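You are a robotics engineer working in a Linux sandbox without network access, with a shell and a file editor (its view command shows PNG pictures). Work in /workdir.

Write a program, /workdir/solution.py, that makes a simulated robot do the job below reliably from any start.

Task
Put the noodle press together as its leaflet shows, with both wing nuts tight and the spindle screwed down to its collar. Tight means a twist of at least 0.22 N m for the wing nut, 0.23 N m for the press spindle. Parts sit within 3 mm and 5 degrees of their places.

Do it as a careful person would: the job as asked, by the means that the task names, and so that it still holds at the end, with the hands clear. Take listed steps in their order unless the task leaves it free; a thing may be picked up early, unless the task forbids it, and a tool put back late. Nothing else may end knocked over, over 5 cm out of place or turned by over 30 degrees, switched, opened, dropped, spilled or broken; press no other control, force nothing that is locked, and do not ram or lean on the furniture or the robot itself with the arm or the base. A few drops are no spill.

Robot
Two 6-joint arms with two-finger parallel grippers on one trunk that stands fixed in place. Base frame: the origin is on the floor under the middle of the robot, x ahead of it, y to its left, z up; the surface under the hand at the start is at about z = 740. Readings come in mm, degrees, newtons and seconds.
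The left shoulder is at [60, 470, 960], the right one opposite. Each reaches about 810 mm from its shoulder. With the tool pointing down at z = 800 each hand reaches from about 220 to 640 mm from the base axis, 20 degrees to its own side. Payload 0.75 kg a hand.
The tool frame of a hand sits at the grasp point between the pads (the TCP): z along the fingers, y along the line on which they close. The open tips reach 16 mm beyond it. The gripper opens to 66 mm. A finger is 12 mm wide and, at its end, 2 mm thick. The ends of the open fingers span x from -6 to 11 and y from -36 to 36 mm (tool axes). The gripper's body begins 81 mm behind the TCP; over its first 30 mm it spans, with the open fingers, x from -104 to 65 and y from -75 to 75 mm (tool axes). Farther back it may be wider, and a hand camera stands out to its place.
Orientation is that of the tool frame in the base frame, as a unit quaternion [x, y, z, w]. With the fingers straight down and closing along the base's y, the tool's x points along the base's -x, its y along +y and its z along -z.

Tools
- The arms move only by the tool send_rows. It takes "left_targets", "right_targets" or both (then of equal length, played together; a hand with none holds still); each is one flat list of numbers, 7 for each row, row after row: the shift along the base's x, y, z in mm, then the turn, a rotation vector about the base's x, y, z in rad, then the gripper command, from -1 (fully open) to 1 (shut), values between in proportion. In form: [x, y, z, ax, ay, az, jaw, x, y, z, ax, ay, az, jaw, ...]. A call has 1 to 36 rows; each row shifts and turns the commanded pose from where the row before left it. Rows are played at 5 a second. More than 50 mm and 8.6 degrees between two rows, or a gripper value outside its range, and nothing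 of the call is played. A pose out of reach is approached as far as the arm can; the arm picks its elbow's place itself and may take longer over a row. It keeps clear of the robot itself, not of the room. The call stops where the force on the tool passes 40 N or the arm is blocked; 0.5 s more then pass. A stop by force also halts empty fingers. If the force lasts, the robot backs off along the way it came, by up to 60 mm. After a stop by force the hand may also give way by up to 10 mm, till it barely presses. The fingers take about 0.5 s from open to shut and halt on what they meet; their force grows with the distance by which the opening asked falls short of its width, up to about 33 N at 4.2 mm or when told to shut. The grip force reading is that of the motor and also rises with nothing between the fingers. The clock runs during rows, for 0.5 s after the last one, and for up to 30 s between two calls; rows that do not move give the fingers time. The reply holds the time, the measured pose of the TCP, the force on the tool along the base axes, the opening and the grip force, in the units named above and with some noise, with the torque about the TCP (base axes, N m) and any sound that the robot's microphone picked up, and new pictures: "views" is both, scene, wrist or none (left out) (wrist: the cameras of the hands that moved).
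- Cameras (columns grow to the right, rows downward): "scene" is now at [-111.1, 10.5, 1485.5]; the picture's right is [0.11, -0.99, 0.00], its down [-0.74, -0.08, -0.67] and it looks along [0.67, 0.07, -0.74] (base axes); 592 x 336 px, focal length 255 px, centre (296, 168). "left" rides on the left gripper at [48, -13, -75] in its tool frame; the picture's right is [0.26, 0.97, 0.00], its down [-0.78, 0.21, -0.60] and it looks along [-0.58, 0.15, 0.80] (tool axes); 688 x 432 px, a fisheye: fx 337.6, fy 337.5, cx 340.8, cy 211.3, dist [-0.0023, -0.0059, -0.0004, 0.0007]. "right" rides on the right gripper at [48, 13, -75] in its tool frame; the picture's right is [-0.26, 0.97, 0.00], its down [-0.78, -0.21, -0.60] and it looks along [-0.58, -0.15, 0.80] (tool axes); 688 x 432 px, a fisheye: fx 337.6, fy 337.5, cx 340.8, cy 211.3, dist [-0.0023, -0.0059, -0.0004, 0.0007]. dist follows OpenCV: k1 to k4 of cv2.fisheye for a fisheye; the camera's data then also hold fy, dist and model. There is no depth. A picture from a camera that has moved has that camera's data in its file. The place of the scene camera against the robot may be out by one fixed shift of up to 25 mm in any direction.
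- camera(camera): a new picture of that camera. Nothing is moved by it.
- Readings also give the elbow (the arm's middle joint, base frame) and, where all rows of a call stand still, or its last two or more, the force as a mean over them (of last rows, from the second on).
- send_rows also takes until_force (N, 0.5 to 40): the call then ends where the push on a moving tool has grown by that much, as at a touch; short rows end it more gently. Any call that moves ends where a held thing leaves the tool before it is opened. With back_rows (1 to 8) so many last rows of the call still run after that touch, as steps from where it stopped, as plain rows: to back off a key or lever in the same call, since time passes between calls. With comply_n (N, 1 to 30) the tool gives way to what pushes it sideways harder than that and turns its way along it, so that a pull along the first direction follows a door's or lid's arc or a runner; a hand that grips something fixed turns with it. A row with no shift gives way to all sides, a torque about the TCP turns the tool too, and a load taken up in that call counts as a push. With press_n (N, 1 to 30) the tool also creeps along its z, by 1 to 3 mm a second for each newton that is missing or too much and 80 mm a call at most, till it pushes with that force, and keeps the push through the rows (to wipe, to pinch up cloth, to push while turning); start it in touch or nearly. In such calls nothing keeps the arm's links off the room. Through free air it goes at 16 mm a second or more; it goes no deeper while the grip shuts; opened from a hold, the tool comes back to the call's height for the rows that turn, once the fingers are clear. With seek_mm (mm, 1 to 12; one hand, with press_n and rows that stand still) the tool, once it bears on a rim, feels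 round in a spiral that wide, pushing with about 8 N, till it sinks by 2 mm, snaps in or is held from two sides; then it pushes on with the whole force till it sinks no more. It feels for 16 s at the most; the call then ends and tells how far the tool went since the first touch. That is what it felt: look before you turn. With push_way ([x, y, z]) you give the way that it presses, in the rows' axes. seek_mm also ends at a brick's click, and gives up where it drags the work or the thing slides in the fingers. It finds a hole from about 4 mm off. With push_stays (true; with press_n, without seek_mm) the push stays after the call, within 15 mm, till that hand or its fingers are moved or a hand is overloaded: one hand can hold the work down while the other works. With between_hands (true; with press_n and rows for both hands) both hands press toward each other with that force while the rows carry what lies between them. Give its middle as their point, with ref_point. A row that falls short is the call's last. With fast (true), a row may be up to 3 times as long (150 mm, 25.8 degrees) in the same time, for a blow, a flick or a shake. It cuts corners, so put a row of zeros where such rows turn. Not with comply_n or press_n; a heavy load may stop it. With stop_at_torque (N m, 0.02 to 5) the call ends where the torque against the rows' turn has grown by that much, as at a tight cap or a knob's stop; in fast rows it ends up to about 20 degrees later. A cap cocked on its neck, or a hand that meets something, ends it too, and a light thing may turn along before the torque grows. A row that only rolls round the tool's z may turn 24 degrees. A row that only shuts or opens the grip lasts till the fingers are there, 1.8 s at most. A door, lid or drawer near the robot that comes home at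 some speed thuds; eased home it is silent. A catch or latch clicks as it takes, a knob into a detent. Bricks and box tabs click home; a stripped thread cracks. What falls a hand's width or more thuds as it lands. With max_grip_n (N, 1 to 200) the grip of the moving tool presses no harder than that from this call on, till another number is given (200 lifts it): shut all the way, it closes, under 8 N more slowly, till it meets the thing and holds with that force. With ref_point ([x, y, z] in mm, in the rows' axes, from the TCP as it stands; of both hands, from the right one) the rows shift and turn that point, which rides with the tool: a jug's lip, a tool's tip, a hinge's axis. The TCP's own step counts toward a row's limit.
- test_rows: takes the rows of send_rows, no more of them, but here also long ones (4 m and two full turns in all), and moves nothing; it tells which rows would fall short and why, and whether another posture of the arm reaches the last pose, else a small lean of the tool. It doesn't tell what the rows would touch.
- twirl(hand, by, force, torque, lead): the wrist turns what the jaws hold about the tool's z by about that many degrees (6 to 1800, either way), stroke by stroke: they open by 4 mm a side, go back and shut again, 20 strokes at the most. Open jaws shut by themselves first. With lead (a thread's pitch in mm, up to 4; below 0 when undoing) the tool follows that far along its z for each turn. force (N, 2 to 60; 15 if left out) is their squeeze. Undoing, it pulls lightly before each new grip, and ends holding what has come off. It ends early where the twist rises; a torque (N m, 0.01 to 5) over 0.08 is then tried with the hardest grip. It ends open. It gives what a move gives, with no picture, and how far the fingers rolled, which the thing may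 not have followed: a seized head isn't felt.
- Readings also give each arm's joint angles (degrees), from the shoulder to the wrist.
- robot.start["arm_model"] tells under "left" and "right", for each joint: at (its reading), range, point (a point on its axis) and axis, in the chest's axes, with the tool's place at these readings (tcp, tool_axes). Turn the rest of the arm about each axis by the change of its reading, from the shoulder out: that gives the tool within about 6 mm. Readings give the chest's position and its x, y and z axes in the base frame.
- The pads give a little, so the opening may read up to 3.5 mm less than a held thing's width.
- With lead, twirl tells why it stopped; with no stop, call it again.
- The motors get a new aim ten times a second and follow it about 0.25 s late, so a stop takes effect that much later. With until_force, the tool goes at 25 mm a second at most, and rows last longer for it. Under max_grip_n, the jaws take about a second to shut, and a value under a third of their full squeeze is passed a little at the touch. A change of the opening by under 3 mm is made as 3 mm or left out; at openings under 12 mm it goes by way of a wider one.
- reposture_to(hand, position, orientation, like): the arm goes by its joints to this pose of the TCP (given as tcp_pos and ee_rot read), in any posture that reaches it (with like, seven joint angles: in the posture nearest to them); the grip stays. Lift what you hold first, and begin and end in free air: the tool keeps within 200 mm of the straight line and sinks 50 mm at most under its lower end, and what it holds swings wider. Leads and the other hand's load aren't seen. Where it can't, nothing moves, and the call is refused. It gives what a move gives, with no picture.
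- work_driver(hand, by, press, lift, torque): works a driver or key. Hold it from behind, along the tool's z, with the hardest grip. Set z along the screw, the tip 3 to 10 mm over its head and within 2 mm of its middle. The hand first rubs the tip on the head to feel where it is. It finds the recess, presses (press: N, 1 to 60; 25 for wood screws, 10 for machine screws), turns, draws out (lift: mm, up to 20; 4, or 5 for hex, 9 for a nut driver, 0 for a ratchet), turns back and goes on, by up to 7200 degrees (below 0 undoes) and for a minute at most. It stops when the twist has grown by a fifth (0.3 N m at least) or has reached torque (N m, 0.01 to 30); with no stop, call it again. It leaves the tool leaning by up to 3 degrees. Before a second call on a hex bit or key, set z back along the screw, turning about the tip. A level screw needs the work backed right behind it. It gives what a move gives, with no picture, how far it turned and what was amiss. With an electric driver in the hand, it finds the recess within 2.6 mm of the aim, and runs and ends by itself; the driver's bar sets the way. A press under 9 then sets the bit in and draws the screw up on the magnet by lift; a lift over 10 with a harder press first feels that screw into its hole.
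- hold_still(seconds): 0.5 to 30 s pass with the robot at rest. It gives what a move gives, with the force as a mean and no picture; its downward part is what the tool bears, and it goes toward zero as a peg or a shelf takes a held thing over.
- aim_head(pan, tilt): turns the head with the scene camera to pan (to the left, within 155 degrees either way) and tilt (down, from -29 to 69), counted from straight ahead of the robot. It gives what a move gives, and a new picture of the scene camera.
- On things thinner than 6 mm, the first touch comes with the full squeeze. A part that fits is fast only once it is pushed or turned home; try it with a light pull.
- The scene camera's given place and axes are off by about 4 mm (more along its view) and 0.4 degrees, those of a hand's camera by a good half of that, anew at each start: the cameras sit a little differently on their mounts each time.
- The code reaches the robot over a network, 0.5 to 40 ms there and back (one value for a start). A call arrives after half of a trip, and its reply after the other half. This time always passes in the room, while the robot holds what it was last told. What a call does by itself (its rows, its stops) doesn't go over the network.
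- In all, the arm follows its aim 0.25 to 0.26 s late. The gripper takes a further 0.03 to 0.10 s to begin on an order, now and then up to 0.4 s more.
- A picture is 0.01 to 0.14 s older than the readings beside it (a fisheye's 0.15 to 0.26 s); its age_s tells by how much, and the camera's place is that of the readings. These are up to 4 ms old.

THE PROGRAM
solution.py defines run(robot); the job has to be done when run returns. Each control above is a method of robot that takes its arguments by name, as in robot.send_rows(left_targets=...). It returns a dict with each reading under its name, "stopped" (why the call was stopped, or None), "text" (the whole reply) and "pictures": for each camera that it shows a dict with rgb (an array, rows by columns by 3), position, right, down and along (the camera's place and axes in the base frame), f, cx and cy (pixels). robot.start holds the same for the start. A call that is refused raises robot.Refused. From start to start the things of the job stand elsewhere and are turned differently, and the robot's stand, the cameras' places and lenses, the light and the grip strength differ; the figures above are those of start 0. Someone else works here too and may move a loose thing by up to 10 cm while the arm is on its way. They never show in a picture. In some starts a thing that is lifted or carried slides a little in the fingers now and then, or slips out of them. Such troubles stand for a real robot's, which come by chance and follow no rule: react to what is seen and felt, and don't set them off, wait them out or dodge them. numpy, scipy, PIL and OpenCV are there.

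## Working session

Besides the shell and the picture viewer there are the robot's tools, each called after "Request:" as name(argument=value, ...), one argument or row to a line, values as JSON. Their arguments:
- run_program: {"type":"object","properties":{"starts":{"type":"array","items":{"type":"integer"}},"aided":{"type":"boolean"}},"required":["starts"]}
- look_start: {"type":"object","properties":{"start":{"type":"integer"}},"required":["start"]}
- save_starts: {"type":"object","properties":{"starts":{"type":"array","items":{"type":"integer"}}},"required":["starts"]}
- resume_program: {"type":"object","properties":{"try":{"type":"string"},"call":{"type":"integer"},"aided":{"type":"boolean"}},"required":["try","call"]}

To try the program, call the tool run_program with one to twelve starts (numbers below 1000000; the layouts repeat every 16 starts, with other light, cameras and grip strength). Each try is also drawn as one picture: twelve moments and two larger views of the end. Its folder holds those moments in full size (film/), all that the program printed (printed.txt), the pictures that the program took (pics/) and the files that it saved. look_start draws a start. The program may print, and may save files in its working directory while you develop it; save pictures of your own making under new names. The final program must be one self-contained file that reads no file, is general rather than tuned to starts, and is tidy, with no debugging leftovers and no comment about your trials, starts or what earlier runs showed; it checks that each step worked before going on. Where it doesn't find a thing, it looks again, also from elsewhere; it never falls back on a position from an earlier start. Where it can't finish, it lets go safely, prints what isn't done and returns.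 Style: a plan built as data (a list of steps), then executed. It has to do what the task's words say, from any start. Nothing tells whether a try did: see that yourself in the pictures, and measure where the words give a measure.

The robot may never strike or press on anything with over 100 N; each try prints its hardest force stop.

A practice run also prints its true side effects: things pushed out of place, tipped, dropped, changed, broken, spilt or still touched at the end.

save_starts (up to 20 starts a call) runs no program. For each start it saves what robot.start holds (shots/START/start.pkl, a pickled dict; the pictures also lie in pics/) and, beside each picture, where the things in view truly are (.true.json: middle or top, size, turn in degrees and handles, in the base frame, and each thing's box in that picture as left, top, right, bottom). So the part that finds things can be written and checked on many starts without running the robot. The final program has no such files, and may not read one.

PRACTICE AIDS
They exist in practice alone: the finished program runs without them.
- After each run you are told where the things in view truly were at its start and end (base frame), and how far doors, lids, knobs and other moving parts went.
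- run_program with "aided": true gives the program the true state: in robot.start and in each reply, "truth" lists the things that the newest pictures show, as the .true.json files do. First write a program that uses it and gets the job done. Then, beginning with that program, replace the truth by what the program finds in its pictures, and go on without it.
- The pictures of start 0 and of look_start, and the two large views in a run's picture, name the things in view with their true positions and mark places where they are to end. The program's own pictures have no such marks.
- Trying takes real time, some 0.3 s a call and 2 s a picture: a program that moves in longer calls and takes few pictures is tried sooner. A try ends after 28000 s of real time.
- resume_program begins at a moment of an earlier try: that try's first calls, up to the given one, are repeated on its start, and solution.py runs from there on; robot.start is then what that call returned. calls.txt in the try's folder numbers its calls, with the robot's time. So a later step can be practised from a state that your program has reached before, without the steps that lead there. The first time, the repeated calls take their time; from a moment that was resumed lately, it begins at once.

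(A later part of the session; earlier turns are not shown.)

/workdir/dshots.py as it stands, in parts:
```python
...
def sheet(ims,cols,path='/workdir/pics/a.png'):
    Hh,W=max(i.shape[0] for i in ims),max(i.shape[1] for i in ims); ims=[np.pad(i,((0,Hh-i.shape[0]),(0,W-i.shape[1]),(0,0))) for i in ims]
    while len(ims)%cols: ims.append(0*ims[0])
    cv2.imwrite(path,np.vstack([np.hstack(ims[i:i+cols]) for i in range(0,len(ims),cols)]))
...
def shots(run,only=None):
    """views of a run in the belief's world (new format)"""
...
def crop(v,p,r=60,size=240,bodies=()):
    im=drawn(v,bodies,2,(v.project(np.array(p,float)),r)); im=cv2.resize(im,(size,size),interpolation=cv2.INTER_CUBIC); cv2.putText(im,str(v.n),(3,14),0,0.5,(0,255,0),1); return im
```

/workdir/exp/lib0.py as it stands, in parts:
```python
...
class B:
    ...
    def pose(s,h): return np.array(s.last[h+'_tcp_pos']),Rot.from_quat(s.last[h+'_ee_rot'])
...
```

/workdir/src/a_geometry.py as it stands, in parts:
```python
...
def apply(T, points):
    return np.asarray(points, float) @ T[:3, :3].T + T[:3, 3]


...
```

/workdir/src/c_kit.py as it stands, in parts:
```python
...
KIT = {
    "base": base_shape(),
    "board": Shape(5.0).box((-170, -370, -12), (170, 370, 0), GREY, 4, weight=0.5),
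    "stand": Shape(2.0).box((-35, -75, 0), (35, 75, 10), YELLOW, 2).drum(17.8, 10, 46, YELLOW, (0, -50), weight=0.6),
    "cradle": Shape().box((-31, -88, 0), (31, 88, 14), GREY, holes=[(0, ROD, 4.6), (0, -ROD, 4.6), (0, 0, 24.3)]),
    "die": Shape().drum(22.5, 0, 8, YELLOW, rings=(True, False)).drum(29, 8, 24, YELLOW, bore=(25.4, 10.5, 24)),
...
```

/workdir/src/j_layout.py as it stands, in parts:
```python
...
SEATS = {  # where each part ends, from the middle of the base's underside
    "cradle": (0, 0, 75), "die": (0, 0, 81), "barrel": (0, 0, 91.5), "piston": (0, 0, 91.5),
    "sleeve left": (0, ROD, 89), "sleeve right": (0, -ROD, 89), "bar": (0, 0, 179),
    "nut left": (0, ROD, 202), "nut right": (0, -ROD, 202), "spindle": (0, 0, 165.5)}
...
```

```bash
cd /workdir && cat src/c_kit.py src/j_search.py
```

```text
# ------------------------------------------------------------------- the kit
# Each thing's origin is the middle of its underside (the board's: of its top); long things lie along y.
ROD = 70.0  # how far the rods stand from the middle of the base


def base_shape():
    shape = Shape(2.0)
    shape.box((-60, -105, 0), (60, 105, 18.4), RED, 3.3)
    for y in (ROD, -ROD):
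        shape.drum(10.8, 24.4, 75, RED, (0, y), rings=(False, True), weight=0.6)
        shape.ring((0, y), 18.4, 15.8, weight=0.6)
        shape.drum(3.8, 75, 210, GREY, (0, y), rings=(False, True))
    return shape


def nut_shape():
    shape = Shape(0.7).drum(9, 0.5, 12.25, YELLOW, bore=(5.1, 0.5, 12.25))
    outline = np.array([(8.7, 3.6), (19.75, 9.5), (19.75, 22), (12, 22), (8.7, 15)])
    for side in (1, -1):
        faces = [np.c_[side * outline[:, 0], np.full(5, y), outline[:, 1]] for y in (2, -2)]
        shape.hull(np.vstack(faces), YELLOW)
        for face in faces:
            for a, b in zip(face, face[1:]):
                shape.line(a, b)
        for a, b in zip(faces[0][1:4], faces[1][1:4]):
            shape.line(a, b)
    return shape


KIT = {
    "base": base_shape(),
    "board": Shape(5.0).box((-170, -370, -12), (170, 370, 0), GREY, 4, weight=0.5),
    "stand": Shape(2.0).box((-35, -75, 0), (35, 75, 10), YELLOW, 2).drum(17.8, 10, 46, YELLOW, (0, -50), weight=0.6),
    "cradle": Shape().box((-31, -88, 0), (31, 88, 14), GREY, holes=[(0, ROD, 4.6), (0, -ROD, 4.6), (0, 0, 24.3)]),
    "die": Shape().drum(22.5, 0, 8, YELLOW, rings=(True, False)).drum(29, 8, 24, YELLOW, bore=(25.4, 10.5, 24)),
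    "barrel": Shape().drum(24.4, 0, 75, GREY, bore=(21.4, 0, 75)),
    "piston": Shape().drum(20.5, 0, 56.25, WHITE).drum(19.75, 56.25, 58, WHITE, rings=(False, True), weight=0.5)
                     .ring((0, 0), 58, 7.75, weight=0.5),
    "sleeve": Shape().drum(10.7, 0, 90, BLACK, bore=(5.1, 0, 90)),
    "bar": Shape().box((-16, -88, 0), (16, 88, 16), RED, holes=[(0, ROD, 4.5), (0, -ROD, 4.5), (0, 0, 6)]),
    "nut": nut_shape(),
    "spindle": Shape().box((-8, -34, 64.5), (8, 34, 82), YELLOW, 5).drum(8.7, 36, 43, GREY).drum(5.8, 0, 64.5, GREY, rings=(True, False)),
}


def kind_of(name):
    return name.split()[0]


def shape_of(name):
    return KIT[kind_of(name)]


def finger_shape(side):
    """A finger, with the inner edge of its tip in the plane y = 0 of the tool frame."""
    shape, mirror = Shape(0.5), np.array([1, side, 1])
    tip = np.array([(-1.34, 0, 16.3), (8.35, 0, 16.4), (8.35, 2.3, 16.4), (-1.34, 2.3, 16.3)]) * mirror
    knuckle = np.array([(-21.5, 5.6, -39), (19.7, 5.6, -39), (19.7, 25.6, -39), (-21.5, 22, -39)]) * mirror
    shape.hull(np.vstack([tip, knuckle]), BLACK)
    shape.hull(np.array([(x, y, z) for x in (-22, 25) for y, z in ((4, -39), (30, -39), (0, -81), (35, -81))]) * mirror, BLACK)
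    shape.line(tip[0], tip[1], margin=1.5)
    for corner, share in ((0, 0.83), (2, 0.48)):
        shape.line(tip[corner], tip[corner] + share * (knuckle[corner] - tip[corner]), margin=1.5)
    return shape


FINGERS = {side: finger_shape(side) for side in (1, -1)}


def palm_shape():
    """The gripper's body in the tool frame: rail, motor, the tall block on its back, and the camera."""
    shape = Shape(4.0)
    for low, high in (((-28, -75, -115), (25, 75, -81)), ((-30, -32, -220), (28, 32, -115)),
                      ((-60, -15, -135), (-28, 15, -108)), ((25, -21, -100), (62, 21, -70))):
        shape.box(low, high, BLACK)
    shape.hull(np.array([(x, y, z) for x, z in ((-104, -86), (-55, -108), (-55, -135), (-104, -135)) for y in (-23, 23)]), BLACK)
    return shape


def block(low, high):
    return Shape(20.0).box(low, high, BLACK)


PALM = palm_shape()
LINK = block((-28, -28, -20), (28, 28, 300))


# ------------------------------------------------------------ finding things
def yawed(turns, step, period=360):
    return [rot(Z, yaw) @ R for R in turns for yaw in np.arange(0, period, step)]


LIES = {  # the ways in which each kind of thing may lie
    "base": yawed([UPRIGHT], 10, 180), "stand": yawed([UPRIGHT], 10),
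    "cradle": yawed([UPRIGHT], 10, 180), "bar": yawed([UPRIGHT, rot(Y, 90)], 10, 180),
    "die": [UPRIGHT, OVER] + yawed([rot(X, 22)], 45),
    "barrel": [UPRIGHT] + yawed([ON_SIDE], 15, 180), "piston": [UPRIGHT] + yawed([ON_SIDE], 15, 180),
    "sleeve": [UPRIGHT] + yawed([ON_SIDE], 12, 180), "spindle": yawed([rot(Y, 93)], 15) + yawed([UPRIGHT, OVER], 20, 180),
    "nut": yawed([UPRIGHT], 20, 180) + yawed([ON_SIDE @ rot(Z, roll) for roll in (-15, 15)], 20)}


def merit(fit):
    return fit.support - 0.3 * fit.expected


def sightings(view, shape, turns, floor, others, count):
    """The likeliest poses of a shape in a view, with their blur in mm. floor(points) is the height of what it may lie on there."""
    eye, colour = view.pose[:3, 3], shape.colour
    scale = view.focal[0] / (1.2 * (eye[2] - BOARD_TOP))
    blur = min((2, 4, 8), key=lambda b: abs(np.log(20 * b / (shape.radius * scale))))
    tile = min(30 * blur, 72)
    pixels = np.stack(np.meshgrid(*(np.arange(tile / 2, size + tile / 4, tile) for size in view.size)), -1).reshape(-1, 2)
    steps = np.linspace(-tile / 2, tile / 2, 1 + int(tile / 1.4 / blur))
    grid = np.stack(np.meshgrid(steps, steps), -1).reshape(-1, 2)
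    found = []
    for pixel in pixels:
        rays = view.rays(np.vstack([pixel, pixel + grid]))
        if rays[:, 2].max() > -0.25:
            continue
        places = eye + rays * (BOARD_TOP + shape.centre[2] / 2 - eye[2]) / rays[:, 2:]
        heights = floor(places[1:])
        usable = np.isfinite(heights) & view.inside(pixel + grid)
        if colour in (RED, YELLOW):
            usable &= sample(view.patches(colour, 3 * blur), (pixel + grid)[None])[0] > 0.1
        if not usable.any():
            continue
        middle = np.r_[places[1:][usable, :2].mean(0), heights[usable].max()]
        moves = np.c_[places[1:, :2], heights][usable] - middle
        for R in turns:
            T = resting(shape, R, middle)
            edges = Edges(view, [(shape, T)], others, 1.5 * blur)
            if len(edges) > 8:
                shifts = np.tensordot(moves, edges.motion(pose(middle))[..., :3], (1, 2))
                score = (edges.coarse_scores(shifts, blur) - 0.2 * edges.weight.sum()) * blur
                found.append((score.max(), shifted(T, moves[score.argmax()])))
    chosen = []
    for _, T in sorted(found, key=lambda f: -f[0])[:20 * count]:
        near = [np.linalg.norm(apply(T, shape.centre) - apply(C, shape.centre)) < 0.5 * shape.radius for C in chosen]
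        if sum(near) < 2 and len(chosen) < count:
            chosen.append(T)
    return [(T, blur / scale) for T in chosen]


def fit_near(views, shape, T, spread, others, tries=2):
    return Fit(views, [(shape, T)], pose(apply(T, shape.centre)), spread, others).search(tries)


def hunt(views, name, floor, others, count=4, askew=0.1):
    """Fits of a thing that lies somewhere in the views, best first. With askew = 1 it may be propped up on something."""
    shape, fits = shape_of(name), []
    for view in views:
        for T, blur in sightings(view, shape, LIES[kind_of(name)], floor, others, count):
            spread = spread_of((blur + 3 * askew, blur + 3 * askew, 6 * askew), np.array([0, 0, 4]) + askew * min(12, 400 / shape.radius))
            fit = fit_near([view], shape, T, spread, others)
            if fit.share > 0.25 and all(body.distance(apply(inv(P) @ fit.pose, [shape.centre]))[0] > 0 for body, P in others):
                fits.append(fit_near(views, shape, fit.pose, spread, others))
    return sorted(fits, key=merit, reverse=True)


def grounded(shape, T, supports):
    """A fitted pose, levelled if it nearly is, and let down (or up) onto what is just under it."""
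    for axis in T[:3, :3].T:
        if np.hypot(*axis[:2]) * shape.radius < 2.5:
            T = about(apply(T, shape.centre), align(axis, np.sign(axis[2]) * Z)) @ T
            break
    points = apply(T, shape.samples[shape.samples[:, 7] == 0, :3] if shape.solids[0][0] == "drum" else shape.corners)
    for rise in np.arange(-6, 8, 0.25):
        if min(body.distance(apply(inv(P), points + rise * Z)).min() for body, P in supports) > 0:
            return shifted(T, rise * Z) if rise > -6 else T
    return T


def seat_mark(views, T):
    """How plainly the views show the round, bluish steel seat on top of a piston at T. Below 0, that end is seen to be bare."""
    circle, marks = spins(24)[:, :3, 0], []
    centres = np.array([[(x, y, 58)] for x in range(-4, 5) for y in range(-4, 5)])
    for view in views:
        to_eye = view.pose[:3, 3] - apply(T, 58 * Z)
        if unit(to_eye) @ T[:3, 2] > 0.45 and np.linalg.norm(to_eye) < 280 and view.inside(view.project(apply(T, 58 * Z)), 20):
            inner, outer = (sample(view.rgb, view.project(apply(T, centres + radius * circle))) for radius in (6, 9.5))
            step = np.median(np.log((outer + 5) / (inner + 5)), 1)
            mark = np.max(step[:, 0] - step[:, 2] + 0.3 * np.abs(step.mean(1))) - 0.028
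            marks.append(max(mark, 0) if np.median(outer.min(-1)) > 243 else mark)  # glare may hide it
    return max(marks, default=0.0)
```

```bash
cd /workdir && cat src/k_look.py src/m_plan.py; cat dshots.py; cat exp/harness.py
```

```text
# ------------------------------------------------------- looking with a hand
def rest_posture(hand):
    return np.radians([-10 if hand == "left" else 10, -25, 115, 0, 80, 0])


def park(rig, hand):
    if np.linalg.norm((rig.arms[hand].q - rest_posture(hand)) * LEVERS) > 60:
        rig.travel(hand, rest_posture(hand))


def call_nearer_hand(rig, point):
    """The hand that is nearer to a point; the other one gets out of the way."""
    hand = min(HANDS, key=lambda hand: np.linalg.norm(point - shoulder(hand)))
    park(rig, other(hand))
    return hand


def go(rig, hand, tool, onward=(), speed=40.0):
    """Takes a hand to a pose. First the other arm makes way, if it is near that pose or the onward ones."""
    postures = rig.belief.joints(hand, np.array([tool, *onward]))
    if rig.clearance(hand, bodies=rig.arm_bodies(other(hand)))(postures).min() < ROOMY:
        park(rig, other(hand))
    try:
        rig.travel(hand, postures[0], speed)
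    except Blocked:
        park(rig, other(hand))
        rig.travel(hand, postures[0], speed)


def vantage(rig, hand, point, elevation, distance, across=None, but=(), reach=15, avoid=()):
    """A posture in which a hand's camera has a free view of all within reach of a point, and of as much of the base as it can.

    If it can be, the view is across a given direction. The hand keeps clear of the bodies to avoid.
    """
    arm = rig.arms[hand]
    grid = np.meshgrid(np.arange(0, 360, 20), np.minimum(elevation + np.array([-10, 0, 12, 25]), 88),
                       distance * np.array([1, 1.25, 1.6, 2.1]), [18, 36, 54], np.arange(0, 360, 30))
    azimuth, up, far, aim, roll = (g.ravel() for g in grid)
    R = Rotation.from_euler("ZYZ", np.c_[azimuth, -90 - up, roll], degrees=True).as_matrix()
    eyes = point - far[:, None] * R[:, :, 2]
    tools = np.tile(np.eye(4), (len(R), 1, 1))
    tools[:, :3, :3] = R @ turns(1, np.radians(aim))
    tools[:, :3, 3] = eyes - tools[:, :3, :3] @ arm.mounts[0][:3, 3]
    q = rig.belief.joints(hand, tools)
    cost = strain(q) + 2 * np.log(far / distance) + ((up - elevation) / 25) ** 2 + np.linalg.norm((q - arm.q) * LEVERS, axis=1) / 1500
    if across is not None:
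        cost += 2.5 * (unit(R[:, :2, 2]) @ unit(across[:2])) ** 2
    order = np.argsort(cost)[:min(2000, np.isfinite(cost).sum())]
    order = order[rig.clearance(hand, FULL_OPENING, rig.obstacles(hand) + list(avoid))(q[order]) > ROOMY - 1]
    if not len(order):
        raise Setback("there is no place to look from")
    for shape, T in rig.arm_bodies(other(hand)) + rig.keep_out + rig.bodies(["base", "board", *but]):
        for offset in 8 * spins(4)[:, :3, 0]:
            depth = shape.cast(apply(inv(T), point + offset), unit(eyes[order] - point) @ T[:3, :3], 2.0)[0]
            cost[order] += 0.6 * (depth < far[order])
    ring = spins(8)[:, :3, 0]
    around = point + np.vstack([reach * ring, 0.5 * reach * ring[::2], 15 * Z, -15 * Z])
    marks = apply(rig.where("base"), [(x, y, 18) for x in (-60, 60) for y in (-105, 0, 105)] + [(0, y, z) for y in (-ROD, ROD) for z in (70, 200)])
    shown = arm.sees(np.einsum("nkj,nji->nki", np.vstack([around, marks]) - tools[order, None, :3, 3], tools[order, :3, :3]))
    cost[order] -= 0.25 * shown[:, :len(around)].sum(1) + 0.12 * shown[:, len(around):].sum(1)
    return q[order[cost[order].argmin()]]


def look_from(rig, hand, posture, *names):
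    rig.arms[hand].opening = FULL_OPENING
    rig.travel(hand, posture)
    return rig.look(hand, *names)


def views_of(rig, name, point, elevation, distance, avoid=()):
    """Views of a place where a part may be, each from across the one before."""
    hand, across = call_nearer_hand(rig, point), None
    while True:
        view = look_from(rig, hand, vantage(rig, hand, point, elevation, distance, across, [name], shape_of(name).radius, avoid), "board")
        across = point - view.pose[:3, 3]
        yield view


def overlook(rig, points):
    """Views from high over some points, and the scene camera's."""
    views = []
    for point in points:
        hand = call_nearer_hand(rig, point)
        views.append(look_from(rig, hand, vantage(rig, hand, point, 78, 320, reach=140), "board"))
    park(rig, hand)
    return views + [rig.look("scene", "board")]


# -------------------------------------------------------- finding the parts
def look_at_base(rig, hand):
    """Corrects the belief about an arm and the base by each other."""
    point = apply(rig.where("base"), 40 * Z)
    park(rig, other(hand))
    for elevation in (60, 40, 80):
        view = look_from(rig, hand, vantage(rig, hand, point, elevation, 330, reach=120), "board")
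        if view.found["base"]:
            return view
    raise Setback("the %s hand doesn't see the base" % hand)


def find_press(rig):
    """Finds the base, which stands in the middle of the board, and calibrates all cameras on it."""
    rig.keep_out = [(block((180, -600, 640), (1200, 600, BOARD_TOP + 205)), np.eye(4))]
    for hand in HANDS:
        park(rig, hand)
    for pan in (0, 25, -25):
        view = rig.picture("scene", rig.call("aim_head", pan=pan, tilt=48))
        fits = hunt([view], "base", lambda p: np.where(np.all(np.abs(p[:, :2] - (480, 0)) < (270, 450), 1), BOARD_TOP, np.nan), [])
        if fits and fits[0].share > 0.42:
            break
    else:
        raise Setback("the base of the press doesn't show")
    middle = pose((*fits[0].pose[:2, 3], BOARD_TOP), rot(Z, wrap(yaw_of(fits[0].pose[:3, 0]), 180)))
    rig.belief.put("board", None, middle, spread_of((25, 25, 0), (0, 0, 1.5)))
    rig.belief.put("base", "board", np.eye(4), spread_of((1, 1, 0), (0, 0, 0.2)))
    rig.see(view, "base")
    rig.keep_out = keep_out_zones(rig.where("board"))
    for hand in HANDS:
        rig.gauge(look_at_base(rig, hand))
    rig.belief.fix("board")
    rig.keep_out = keep_out_zones(rig.where("board"))


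def lay(rig, name, T):
    """A loose thing was seen at T."""
    rig.belief.put(name, None, grounded(shape_of(name), T, rig.keep_out[:1] + rig.bodies([name])), spread_of((1, 1, 0.5), (0.5, 0.5, 1)))


def examine(rig, name, point):
    """Looks closely at a place, from two sides. True if the part lies there; the belief then has it."""
    shape = shape_of(name)
    near = Shape().drum(130, TABLE_TOP, point[2] + min(shape.radius, 45), BLACK, point[:2]), np.eye(4)  # it may have been moved
    views = list(islice(views_of(rig, name, point, 60, 120 + 1.4 * shape.radius, [near]), 2))
    others, loose = rig.bodies([name, "board"]), spread_of(3, min(8, 250 / shape.radius))
    fits = [fit_near(views, shape, rig.where(name), loose, others)] if name in rig.belief.anchors else []
    if not fits or fits[0].share < 0.55:
        fits += hunt(views, name, floor_of(rig, point, 80), others, askew=1)
    fits = [fit for fit in fits if is_sure(name, fit)]
    if fits:
        lay(rig, name, max(fits, key=merit).pose)
        if name == "piston":
            tell_ends_apart(rig, views)
    return bool(fits)


def tell_ends_apart(rig, views):
    """Finds out which end of the piston has the seat. If it lies, a hand looks at both."""
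    flips, axis = (np.eye(4), about(29 * Z, OVER)), rig.where("piston")[:3, 2]
    for side in (1, -1) if abs(axis[2]) < 0.5 else ():
        point = rig.middle("piston") + 42 * side * axis
        hand = call_nearer_hand(rig, point)
        views.append(look_from(rig, hand, vantage(rig, hand, point, 35, 130, np.cross(axis, Z)), "board"))
        rig.belief.loosen("piston", "pose", spread_of(2, 2))
        rig.see(views[-1], "piston")
    lay(rig, "piston", max((rig.where("piston") @ flip for flip in flips), key=lambda T: seat_mark(views, T)))


def is_sure(name, fit):
    """Whether a fit is the part itself. The more telling its colour, the fewer of its edges have to show."""
    shape = shape_of(name)
    telling = shape.colour not in (GREY, WHITE)
    gaps = [body.distance(apply(inv(T) @ fit.pose, shape.corners)).min() for body, T in fit.others if body.colour == shape.colour]
    if kind_of(name) == "nut" and min(gaps, default=np.inf) < 3 and (fit.support < 100 or min(gaps) < -5):
        return False  # a corner of something else that is yellow
    return fit.support > 20 and fit.share > (0.27 if telling else 0.38) and fit.fill() > max(0.45, 1.65 - 2.5 * fit.share - 0.3 * telling)


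def locate(rig, name, views=None):
    """Finds a loose part: where it was, or else at the likeliest places in ever wider looks."""
    if name in rig.belief.anchors:
        if examine(rig, name, rig.middle(name)):
            return
        rig.lose(name)
    rounds = [apply(rig.where("board"), points) for points in OVERLOOKS]
    if name in rig.last_seen:
        rounds.insert(0, [np.r_[rig.last_seen[name][:2], BOARD_TOP] + side * Y for side in (50, -50)])
    tried = []
    for points in rounds:
        fits = hunt(views or overlook(rig, points), name, floor_of(rig), rig.bodies(["board"]), askew=0.5)
        views, most = None, len(tried) + 2
        for fit in sorted(fits, key=lambda fit: not is_sure(name, fit)):
            point = apply(fit.pose, shape_of(name).centre)
            if len(tried) < most and all(np.linalg.norm(point - earlier) > 30 for earlier in tried):
                tried.append(point)
                if examine(rig, name, point):
                    return
    raise Setback("the %s is nowhere to be seen" % name)


def survey(rig):
    """Finds all parts."""
    views, unsure = overlook(rig, apply(rig.where("board"), OVERLOOKS[0])), []
    for name in ("stand", "bar", "cradle", "die", "barrel", "piston", "nut left", "nut right"):
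        rig.belief.anchors.pop(name, None)
        fits = hunt(views, name, floor_of(rig), rig.bodies(["board"]), askew=0.3)
        if fits and is_sure(name, fits[0]):
            lay(rig, name, fits[0].pose)
        elif name == "stand":
            locate(rig, name, views)
        else:
            unsure.append(name)
        if name == "stand":
            for part, place in ON_STAND.items():
                rig.belief.put(part, None, rig.where(name) @ pose(place, rot(Z, 90)), spread_of((2, 2, 0.5), (0.5, 0.5, 5)))
    for name in unsure:
        locate(rig, name, views)
    nuts = sorted((rig.where(name) for name in ("nut left", "nut right")), key=lambda T: -T[1, 3])
    for name, T in zip(("nut left", "nut right"), nuts):
        rig.belief.put(name, None, T, spread_of(1, 1))


# -------------------------------------------------------------------- the job
PLAN = [
    ("find the press", find_press),
    ("find the parts", survey),
    ("fetch parts that will be hard to reach", fetch_early),
    ("slide the cradle plate down the rods", fit, "cradle"),
    ("set the die in the cradle, cup up", fit, "die"),
    ("stand the barrel in the die", fit, "barrel"),
    ("drop the piston into the barrel, seat up", fit, "piston"),
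    ("put the first sleeve on its rod", fit, "sleeve left"),
    ("put the second sleeve on its rod", fit, "sleeve right"),
    ("lay the cross bar on the sleeves", fit, "bar"),
    ("screw the first wing nut tight", screw, "nut left"),
    ("screw the second wing nut tight", screw, "nut right"),
    ("screw the spindle down to its collar", screw, "spindle"),
]
TRIES = 8


def stand_clear(rig):
    """Puts down what the hands hold, and parks them."""
    for hand, arm in rig.arms.items():
        if rig.clearance(hand)(arm.q[None])[0] < 5:
            if not arm.held and arm.opening < 1:
                rig.fingers(hand, 25)
            rise_by(rig, hand, 40)
    for hand, arm in rig.arms.items():
        if arm.held:
            park(rig, other(hand))
            put_away(rig, hand)
    for hand in HANDS:
        park(rig, hand)


def recover(rig):
    """Starts afresh after a setback, with empty hands and a new look at the press."""
    stand_clear(rig)
    if "base" in rig.belief.anchors:
        jolted(rig, 6)
        look_at_base(rig, call_nearer_hand(rig, rig.middle("base")))


def perform(rig, task, action, *arguments):
    """True if a step was done, at the first try or at a later one."""
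    for attempt in range(TRIES):
        try:
            if attempt:
                recover(rig)
            action(rig, *arguments)
            return True
        except (Setback, rig.robot.Refused) as setback:
            print("Setback at '%s': %s." % (task, setback))
    return False


def run(robot):
    rig = Rig(robot)
    to_do = list(PLAN)
    while to_do and perform(rig, *to_do[0]):
        print("Done: %s." % to_do.pop(0)[0])
    for task, *_ in to_do:
        print("NOT done: %s." % task)
    if not perform(rig, "stand clear", stand_clear):
        print("NOT done: stand clear.")
import pickle,glob,time
exec(''.join(open(f).read() for f in sorted(glob.glob('/workdir/src/*.py'))))
np.set_printoptions(precision=1,suppress=True,linewidth=200)
H=open('/workdir/exp/harness.py').read(); exec(H[H.index('NAMES='):H.index('DEV=')])
def load(run):
    out=[]
    for s in pickle.load(open('/workdir/runs/%s/shots.pkl'%run,'rb')):
        v=View(s['picture']); v.pose=s['pose']; v.owner=s['owner']; v.tag=s['tag']; v.truth=s['truth']; v.blockers=[]
        for h,((fore,tool),w) in s['arms'].items():
            upper=pose(shoulder(h),align(Z,fore[:3,3]-shoulder(h)))
            v.blockers+=[(sh,T,2.5) for sh,T in hand_bodies(tool,w)+[(LINK,fore),(LINK,upper)] if h!=v.owner or sh in FINGERS.values()]
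        out.append(v)
    return out
def drawn(v,bodies,sc=1,box=None):
    im=cv2.resize(np.clip(v.rgb,0,255).astype('uint8')[...,::-1],None,fx=sc,fy=sc,interpolation=cv2.INTER_CUBIC)
    if bodies:
        e=Edges(v,bodies,step=3.0/max(sc/1.5,1))
        for p in e.uv: cv2.circle(im,tuple(int(x) for x in np.rint((p+0.5)*sc-0.5)),0 if sc<2 else 1,(0,255,0),-1)
    if box is not None:
        u,r=box; im=cv2.getRectSubPix(im,(int(2*r*sc),)*2,tuple(map(float,(u+0.5)*sc)))
    return im if v.owner=='scene' else im[::-1,::-1].copy()
def sheet(ims,cols,path='/workdir/pics/a.png'):
    Hh,W=max(i.shape[0] for i in ims),max(i.shape[1] for i in ims); ims=[np.pad(i,((0,Hh-i.shape[0]),(0,W-i.shape[1]),(0,0))) for i in ims]
    while len(ims)%cols: ims.append(0*ims[0])
    cv2.imwrite(path,np.vstack([np.hstack(ims[i:i+cols]) for i in range(0,len(ims),cols)]))
def truths(V):
    tt={}; nuts=[]
    for v in V:
        tt.update({k:x for k,x in truth_things(v.truth).items() if not k.startswith('nut')})
        for t in v.truth:
            if t['name']=='wing nut':
                nuts=[n for n in nuts if np.linalg.norm(np.array(t['centre'])-n['centre'])>15]+[t]
    B=tt['base'][1]
    def floor(p):
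        q=np.abs(apply(inv(B),p)); return np.where((q[:,0]<170)&(q[:,1]<370),752.,np.where((q[:,0]<230)&(q[:,1]<480),740.,np.nan))
    return tt,nuts,B,floor
import json
def run_views(run):
    """(call, view with the read pose, reply) for each picture of a run"""
    L=pickle.load(open('/workdir/runs/%s/log.pkl'%run,'rb')); files=[f for f in sorted(glob.glob('/workdir/runs/%s/pics/*.png'%run)) if '/000_' not in f]; metas=[json.load(open(f[:-3]+'json')) for f in files]; out=[]
    for n,nm,a,r in L:
        for h,p in r.get('pictures',{}).items():
            k=min(range(len(files)),key=lambda k:np.abs(np.array(metas[k]['position'])-p['position']).sum())
            v=View(dict(p,rgb=cv2.imread(files[k])[...,::-1])); v.owner=h; v.truth=r.get('truth',[])
            v.blockers=[(sh,T,4) for sh,T in hand_bodies(pose(r[h+'_tcp_pos'],Rotation.from_quat(r[h+'_ee_rot']).as_matrix()),r[h+'_gripper_width'])[1:]] if h!='scene' else []
            out.append((n,v,r))
    return out
def shots(run,only=None):
    """views of a run in the belief's world (new format)"""
    files=[f for f in sorted(glob.glob('/workdir/runs/%s/pics/*.png'%run)) if '/000_' not in f]; metas=[json.load(open(f[:-3]+'json')) for f in files]; out={}
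    for s in pickle.load(open('/workdir/runs/%s/shots.pkl'%run,'rb')):
        if only and s['n'] not in only: continue
        p=s['picture']; k=min(range(len(files)),key=lambda k:np.abs(np.array(metas[k]['position'])-p['position']).sum()+50*np.abs(np.array(metas[k]['along'])-p['along']).sum()+0.001*abs(int(files[k].split('/')[-1][:3] if files[k].split('/')[-1][3]=='_' else files[k].split('/')[-1][:4])-s['n']))
        v=View(dict(p,rgb=cv2.imread(files[k])[...,::-1])); v.pose=s['pose']; v.owner=s['owner']; v.truth=s['truth']; v.blockers=[]; v.things=s['things']; v.world=s['world']; v.file=files[k]; v.n=s['n']
        for h,((fore,tool),w) in s['arms'].items():
            upper=pose(shoulder(h),align(Z,fore[:3,3]-shoulder(h)))
            v.blockers+=[(sh,T,2.5) for sh,T in hand_bodies(tool,w)+[(LINK,fore),(LINK,upper)] if h!=v.owner or sh in FINGERS.values()]
        out[s['n']]=v
    return out
def crop(v,p,r=60,size=240,bodies=()):
    im=drawn(v,bodies,2,(v.project(np.array(p,float)),r)); im=cv2.resize(im,(size,size),interpolation=cv2.INTER_CUBIC); cv2.putText(im,str(v.n),(3,14),0,0.5,(0,255,0),1); return im


# ---- development harness
import pickle, time, os, traceback
_print=print
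def print(*a,**k):
    with open('log.txt','a') as f: _print(*a,file=f)
def say(*a): print(*a); _print(*a)
np.set_printoptions(precision=2, suppress=True, linewidth=200)
NAMES={'press base':'base','noodle press board':'board','drying stand':'stand','press spindle':'spindle','spacer sleeve':'sleeve','cradle plate':'cradle','cross bar':'bar','noodle die':'die','press barrel':'barrel','piston':'piston','wing nut':'nut'}
def truth_things(things):
    out={}; multi={'sleeve':[],'nut':[]}
    for t in things:
        n=NAMES.get(t['name'])
        if not n: continue
        yaw=t['yaw']+90*(n in('base','board','stand','cradle','bar','spindle')); h=t['size'][2]
        T=pose(t['centre'],rot(Z,yaw)@rot(X,t['tilt']))@pose((0,0,-h/2 if n!='board' else 6))
        if t['tilt']==0 and n!='board': T[2,3]=t['foot_top_z'][0]
        if n in multi: multi[n].append(T)
        else: out[n]=(KIT[n],T)
    for n,L in multi.items():
        for side,T in zip(('left','right'),sorted(L,key=lambda T:-T[1,3])): out[n+' '+side]=(KIT[n],T)
    return out
DEV=dict(n=0,log=[])
_call=Rig.call
def call(self,name,**a):
    r=_call(self,name,**a); DEV['n']+=1
    if r.get('truth'): DEV['truth']=r['truth']
    DEV['log'].append((DEV['n'],name,a,{k:(v if k!='pictures' else {c:{x:y for x,y in p.items() if x!='rgb'} for c,p in v.items()}) for k,v in r.items()}))
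    if r['stopped'] or 'out of reach' in r['text']: print(' #%d'%DEV['n'],name,'STOPPED',r['stopped'],[l for l in r['text'].split('\n') if 'reach' in l])
    snd=[l for l in r['text'].split('\n') if 'sound' in l or 'heard' in l]
    if snd: print(' #%d'%DEV['n'],snd)
    return r
Rig.call=call
def overlay(rig,view,tag=''):
    im=cv2.resize(np.clip(view.rgb,0,255).astype('uint8')[...,::-1],None,fx=2,fy=2,interpolation=cv2.INTER_CUBIC)
    e=Edges(view,rig.bodies())
    if len(e):
        off,q=e.match(1.5)
        for p,o,qq in zip(e.uv,off,q): cv2.circle(im,tuple(int(x) for x in np.rint((p+0.5)*2-0.5)),1,(0,255,0) if qq*np.exp(-o*o/2)>0.3 else (255,0,255),-1)
    cv2.imwrite('ov%03d%s.jpg'%(DEV['n'],tag),im if view.owner=='scene' else im[::-1,::-1],[1,88])
def fs(f): return 'none' if f is None else '%.2f/%.0f z%.1f'%(f.share,f.support,np.linalg.norm(f.z))
def ps(T,ref=None):
    if ref is not None: T=inv(ref)@T
    return '%s %s'%(T[:3,3].round(1),np.degrees(rotvec(T)).round(1))
def truth_of(rig,name):
    return [(t['centre'],t['yaw'],t['tilt']) for t in DEV.get('truth',[]) if NAMES.get(t['name'])==kind_of(name)]
_look=Rig.look
def look(self,camera,*names):
    v=_look(self,camera,*names); DEV['n']+=camera=='scene'; keep(self,v); s=' #%d look %s'%(DEV['n'],camera)
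    for n,f in v.tried.items():
        s+=' | %s %s%s'%(n,fs(f),'' if v.found[n] else ' NO')
        if n not in('base','board'): s+=' '+near_truth(self,n)
    print(s); overlay(self,v); return v
Rig.look=look
def world(rig):
    """shift from belief world to true world"""
    b=[t for t in DEV.get('truth',[]) if t['name']=='noodle press board']
    if b: DEV['board']=np.array(b[0]['centre'],float)+6*Z
    return pose(DEV['board'])@inv(rig.where('board')) if 'board' in DEV else np.eye(4)
def near_truth(rig,n):
    if n not in rig.belief.anchors: return 'lost'
    T=world(rig)@rig.where(n); c=apply(T,shape_of(n).centre); L=sorted(truth_of(rig,n),key=lambda t:np.linalg.norm(c-t[0]))
    return 'at%s t%.0f'%(c.round().astype(int),angle_between(T[:3,2],Z))+(' err%s y%.0f t%.0f'%((c-L[0][0]).round(1),L[0][1],L[0][2]) if L else '')
_settle=Rig.settle
def settle(self,hand,goal,within=1.2,tries=5,back=Z):
    errs=[]
    for _ in range(tries+1):
        d=difference(goal,self.tool(hand)); errs.append('%.1f|%.0f'%(np.linalg.norm(d[:3]-(d[:3]@back)*back),-d[:3]@back))
        if _==tries: ok=False; break
        ok=_settle(self,hand,goal,within,1,back)
        if ok: break
    print('    settle',' '.join(errs)); return ok
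Rig.settle=settle
def checkpoint(rig,tag,**extra):
    st={k:v for k,v in rig.__dict__.items() if k not in('robot','reply','keep_out','arms','belief')}
    pickle.dump(dict(st=st,arms={h:a.__dict__ for h,a in rig.arms.items()} if 0 else {h:{k:v for k,v in a.__dict__.items() if k!='lens'} for h,a in rig.arms.items()},lens={h:a.lens.__dict__ for h,a in rig.arms.items()},belief=rig.belief.__dict__,n=DEV['n'],board=DEV.get('board'),extra=extra),open('cp_%s.pkl'%tag,'wb'))
    print('CHECKPOINT',tag,'call',DEV['n'],'clock',rig.reply['clock'])
def restore(robot,path):
    c=pickle.load(open('/workdir/runs/'+path,'rb')); now=robot.start; robot.start=pickle.load(open('/workdir/shots/0/start.pkl','rb')); rig=Rig(robot); robot.start=rig.reply=now; rig.__dict__.update(c['st'])
    for h,d in c['arms'].items(): rig.arms[h].__dict__.update(d); rig.arms[h].lens.__dict__.update(c['lens'][h])
    for h,a in rig.arms.items():
        q=read_joints(h,robot.start)
        if np.abs(q-a.q).max()>0.02: a.q=a.aim=q; say('RESYNCED',h)
    rig.belief.__dict__.update(c['belief']); DEV['n']=c['n']; rig.keep_out=keep_out_zones(rig.where('board'))
    if c.get('board') is not None: DEV['board']=c['board']
    return rig,c['extra']
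def tell(p):
    G=p.grasp['tool']; a,b=p.start@G,p.end@G; pt=apply(G,PAD)
    return '%s %s %.1f%s pt%s w%.0f take %.0f/%.0f put %.0f/%.0f'%(p.name,p.hand[0],p.cost,' fall%.0f'%p.fall if p.fall is not None else ' VIA%s'%p.end[:3,3].round().astype(int),pt.round().astype(int),p.grasp['width'],angle_between(a[:3,2],-Z),yaw_of(-a[:3,2]),angle_between(b[:3,2],-Z),yaw_of(-b[:3,2]))
def trace(cls,name,after):
    f=getattr(cls,name) if cls else globals()[name]
    def g(*a,**k):
        t=time.process_time(); r=f(*a,**k); t=time.process_time()-t; print('   ',name,after(r,*a,**k),'(%.0fs)'%t if t>3 else ''); return r
    setattr(cls,name,g) if cls else globals().__setitem__(name,g)
trace(Fitting,'enter',lambda r,s,feeling:'%s feel=%s off %s'%(r,feeling,ps(s.offset())))
trace(Fitting,'lower',lambda r,s:ps(s.offset()))
trace(Fitting,'line_up',lambda r,s:'%s doubt %.2f'%(ps(s.offset()),s.doubt()[0]))
trace(Rig,'gauge',lambda r,s,v:fs(r))
trace(None,'plan_carry',lambda r,*a:'PLAN '+tell(r))
trace(None,'take',lambda r,rig,p:'width %.1f grip off %s'%(rig.arms[p.hand].width,ps(rig.grip(p.hand)@p.grasp['tool'])))
trace(None,'hunt',lambda r,v,n,*a,**k:n+' '+' '.join('%.0f/%.2f%s'%(merit(f),f.share,f.pose[:3,3].round().astype(int)) for f in r[:1]+r[-1:]))
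trace(None,'lay',lambda r,rig,n,T:n+' '+near_truth(rig,n)+' dz%.1f'%(rig.where(n)[2,3]-T[2,3]))
trace(None,'examine',lambda r,rig,n,p:'%s %s'%(n,r))
trace(None,'seen_in_seat',lambda r,rig,n:'%s %s %s'%(n,None if r is None else ps(r),near_truth(rig,n)))
trace(None,'easiest',lambda r,rig,n,b:'%s %.1f'%(n,r))
def wstate(W):
    rig,h=W.rig,W.hand; arm=W.arm
    return 'roll %.1f tq %.2f w%.0f tool %s F%s'%(np.degrees(arm.q[5]),W.twist(),arm.width,(rig.tool(h)[:3,3]-W.tool(np.degrees(arm.q[5]))[:3,3]).round(1),np.round(rig.reply[h+'_contact_force']))
trace(Wrench,'approach',lambda r,W:'%s tilt %.0f %s'%(W.hand,angle_between(W.lean[:,2],-Z),wstate(W)))
trace(Wrench,'engage',lambda r,W:'%s %s'%(r,wstate(W)))
_roll=Wrench.roll
def roll(W,to,step,**o):
    r=_roll(W,to,step,**o)
    if o or step<3: print('      roll',r,wstate(W))
    return r
Wrench.roll=roll
SHOTS=[]
def keep(rig,view):
    raw=dict(view.raw,rgb=cv2.imencode('.png',np.asarray(view.raw['rgb']))[1]) if 0 else {k:v for k,v in view.raw.items() if k!='rgb'}
    SHOTS.append(dict(n=DEV['n'],owner=view.owner,picture=raw,pose=view.pose,truth=DEV.get('truth'),world=world(rig),arms={h:(rig.belief.links(h,a.q),a.width) for h,a in rig.arms.items()},things={n:rig.where(n) for n in rig.belief.anchors}))
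_vinit=View.__init__
def vinit(self,picture): _vinit(self,picture); self.raw=picture
View.__init__=vinit
def tr(rig):
    h=[h for h in HANDS if rig.arms[h].held]
    return '%s F%s'%(ps(rig.where(rig.arms[h[0]].held),rig.where('base')),np.round(rig.reply[h[0]+'_contact_force'])) if h else ''
_lower=Fitting.lower
def lower(self):
    g,s=Rig.glide,Rig.stir
    def glide(r,h,goal,*a,**k):
        z=(inv(r.where('base'))@goal@r.grip(h))[2,3]; x=g(r,h,goal,*a,**k); print('      glide to %.0f'%z,tr(r)); return x
    def stir(r,h,*a,**k):
        s(r,h,*a,**k); print('      stir',a,tr(r))
    Rig.glide,Rig.stir=glide,stir
    try: return _lower(self)
    finally: Rig.glide,Rig.stir=g,s
Fitting.lower=lower
def steps(rig,first=0,last=len(PLAN),skip=()):
    line=[]
    for k in range(first,last):
        if k in skip: continue
        task,action,*a=PLAN[k]; action=globals()[action.__name__] if action.__name__ in globals() else action
        c0,t0=rig.reply['clock'],time.time(); DEV['fails']=0
        def act(rig,*a):
            try: action(rig,*a)
            except Setback as e: DEV['fails']+=1; say(' [%d #%d %s]'%(k,DEV['n'],e)); raise
        print('=== STEP',k,task); ok=perform(rig,task,act,*a)
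        line.append('%d:%.0f'%(k,rig.reply['clock']-c0)); print('=== END',k,ok,'%.0f s sim %.0f real'%(rig.reply['clock']-c0,time.time()-t0))
        pickle.dump(SHOTS,open('shots.pkl','wb'))
        if not ok: say('FAILED at step',k); break
        checkpoint(rig,'%02d'%(k+1))
    say('sim s by step',' '.join(line)); perform(rig,'clear',stand_clear)
def run(robot):
    t=time.time()
    try: main(robot)
    except Exception: print(traceback.format_exc()); say(traceback.format_exc()[-350:])
    pickle.dump(SHOTS,open('shots.pkl','wb')); pickle.dump(DEV['log'],open('log.pkl','wb')); say('real %.0f s, cpu %.0f, calls %d'%(time.time()-t,time.process_time(),DEV['n']))
```

```bash
cd /workdir && cp -r src old/src_ctx10 && ls runs | tail -40 | tr '\n' ' '; for r in runs/03[4-9]_*; do grep -H "seen_in_seat piston" $r/log.txt | cut -c1-150; done; cat > t1.py <<'E'
from dshots import *
S=shots('039_start32',[258,261])
ims=[]
for n,v in S.items():
    T=v.things['base']@pose(SEATS['piston'])
    ims.append(crop(v,apply(T,58*Z),90,400)); ims.append(crop(v,apply(T,58*Z),90,400,[(KIT['piston'],T),(KIT['barrel'],v.things['barrel'])]))
sheet(ims,4)
E
python3 t1.py
```

```text
028_start7 028_start9 029_start9 030_start9 031_start9 032_start9 033_start13 033_start14 034_start10 034_start11 034_start13 034_start14 035_start13 036_start13 037_start1 037_start11 037_start13 037_start14 037_start15 037_start2 037_start3 037_start5 038_start16 038_start17 038_start18 038_start19 038_start21 038_start22 038_start24 038_start27 038_start28 038_start29 038_start30 038_start31 039_start32 039_start35 039_start38 039_start40 039_start44 039_start47 runs/034_start10/log.txt:    seen_in_seat piston [-0.1 -0.  -3.4] [-0.2 -0.4  0. ] at[507 -60 873] t0 err[-0.1  0.2  0.5] y57 t0 
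runs/034_start11/log.txt:    seen_in_seat piston None lost 
runs/034_start13/log.txt:    seen_in_seat piston [ 0.  -0.1 -2.3] [-0.7  1.  -0. ] at[507  89 873] t0 err[-0.  -1.6  0.5] y-57 t0 
runs/034_start14/log.txt:    seen_in_seat piston [ 0.  -0.1 -3.6] [ 1.6 -0.8 -0. ] at[507 -10 873] t0 err[1.1 1.7 0.5] y98 t0 
runs/038_start17/log.txt:    seen_in_seat piston [-0.1  0.1 -3.5] [0.3 0.8 0. ] at[357  89 873] t0 err[-0.1 -0.5  0.5] y-130 t0 
runs/038_start18/log.txt:    seen_in_seat piston [-0.  -0.  -5.1] [-0.1 -0.6 -0. ] at[457  39 873] t0 err[ 0.  -2.1  0.5] y104 t0 
runs/038_start21/log.txt:    seen_in_seat piston [-0.1  0.1 -3.2] [ 0.8  0.9 -0. ] at[ 407 -110  873] t0 err[0.2 1.  0.5] y145 t0 
runs/038_start22/log.txt:    seen_in_seat piston [ 0.1  0.1 -2.8] [-0.9 -0.2  0. ] at[507 -60 873] t0 err[-0.9 -1.4  0.5] y-44 t0 
runs/038_start27/log.txt:    seen_in_seat piston [-0.1  0.1 -2.9] [0.3 0.2 0. ] at[457  90 873] t0 err[-0.  -0.2  0.5] y59 t0 
runs/038_start30/log.txt:    seen_in_seat piston [-0.1 -0.  -3.3] [ 0.   0.2 -0. ] at[507 -11 873] t0 err[-0.7  2.2  0.5] y117 t0 
runs/039_start32/log.txt:    seen_in_seat piston None lost 
runs/039_start32/log.txt:    seen_in_seat piston None lost 
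runs/039_start32/log.txt:    seen_in_seat piston None lost 
runs/039_start32/log.txt:    seen_in_seat piston None lost 
runs/039_start32/log.txt:    seen_in_seat piston None lost 
runs/039_start32/log.txt:    seen_in_seat piston None lost 
runs/039_start32/log.txt:    seen_in_seat piston None lost 
runs/039_start32/log.txt:    seen_in_seat piston None lost 
runs/039_start35/log.txt:    seen_in_seat piston [-0.1 -0.1 -4.3] [-0.2  0.3 -0. ] at[407 -10 873] t0 err[-0.   1.5  0.5] y126 t0 
runs/039_start38/log.txt:    seen_in_seat piston [-0.1  0.  -3.7] [ 0.3  0.7 -0. ] at[507 -60 873] t0 err[0.2 0.1 0.5] y-45 t0 
runs/039_start40/log.txt:    seen_in_seat piston [ 0.1 -0.1 -3. ] [0.1 0.2 0. ] at[ 408 -111  873] t0 err[-0.5 -0.8  0.5] y150 t0 
runs/039_start44/log.txt:    seen_in_seat piston [-0.   0.1 -3.9] [0.2 0.1 0. ] at[407 -10 873] t0 err[ 0.3 -0.3  0.5] y-153 t0 
runs/039_start47/log.txt:    seen_in_seat piston [-0.2 -0.1 -5.7] [-0.5  1.8 -0. ] at[407  40 873] t0 err[-2.2  1.6  0.5] y121 t0 
```

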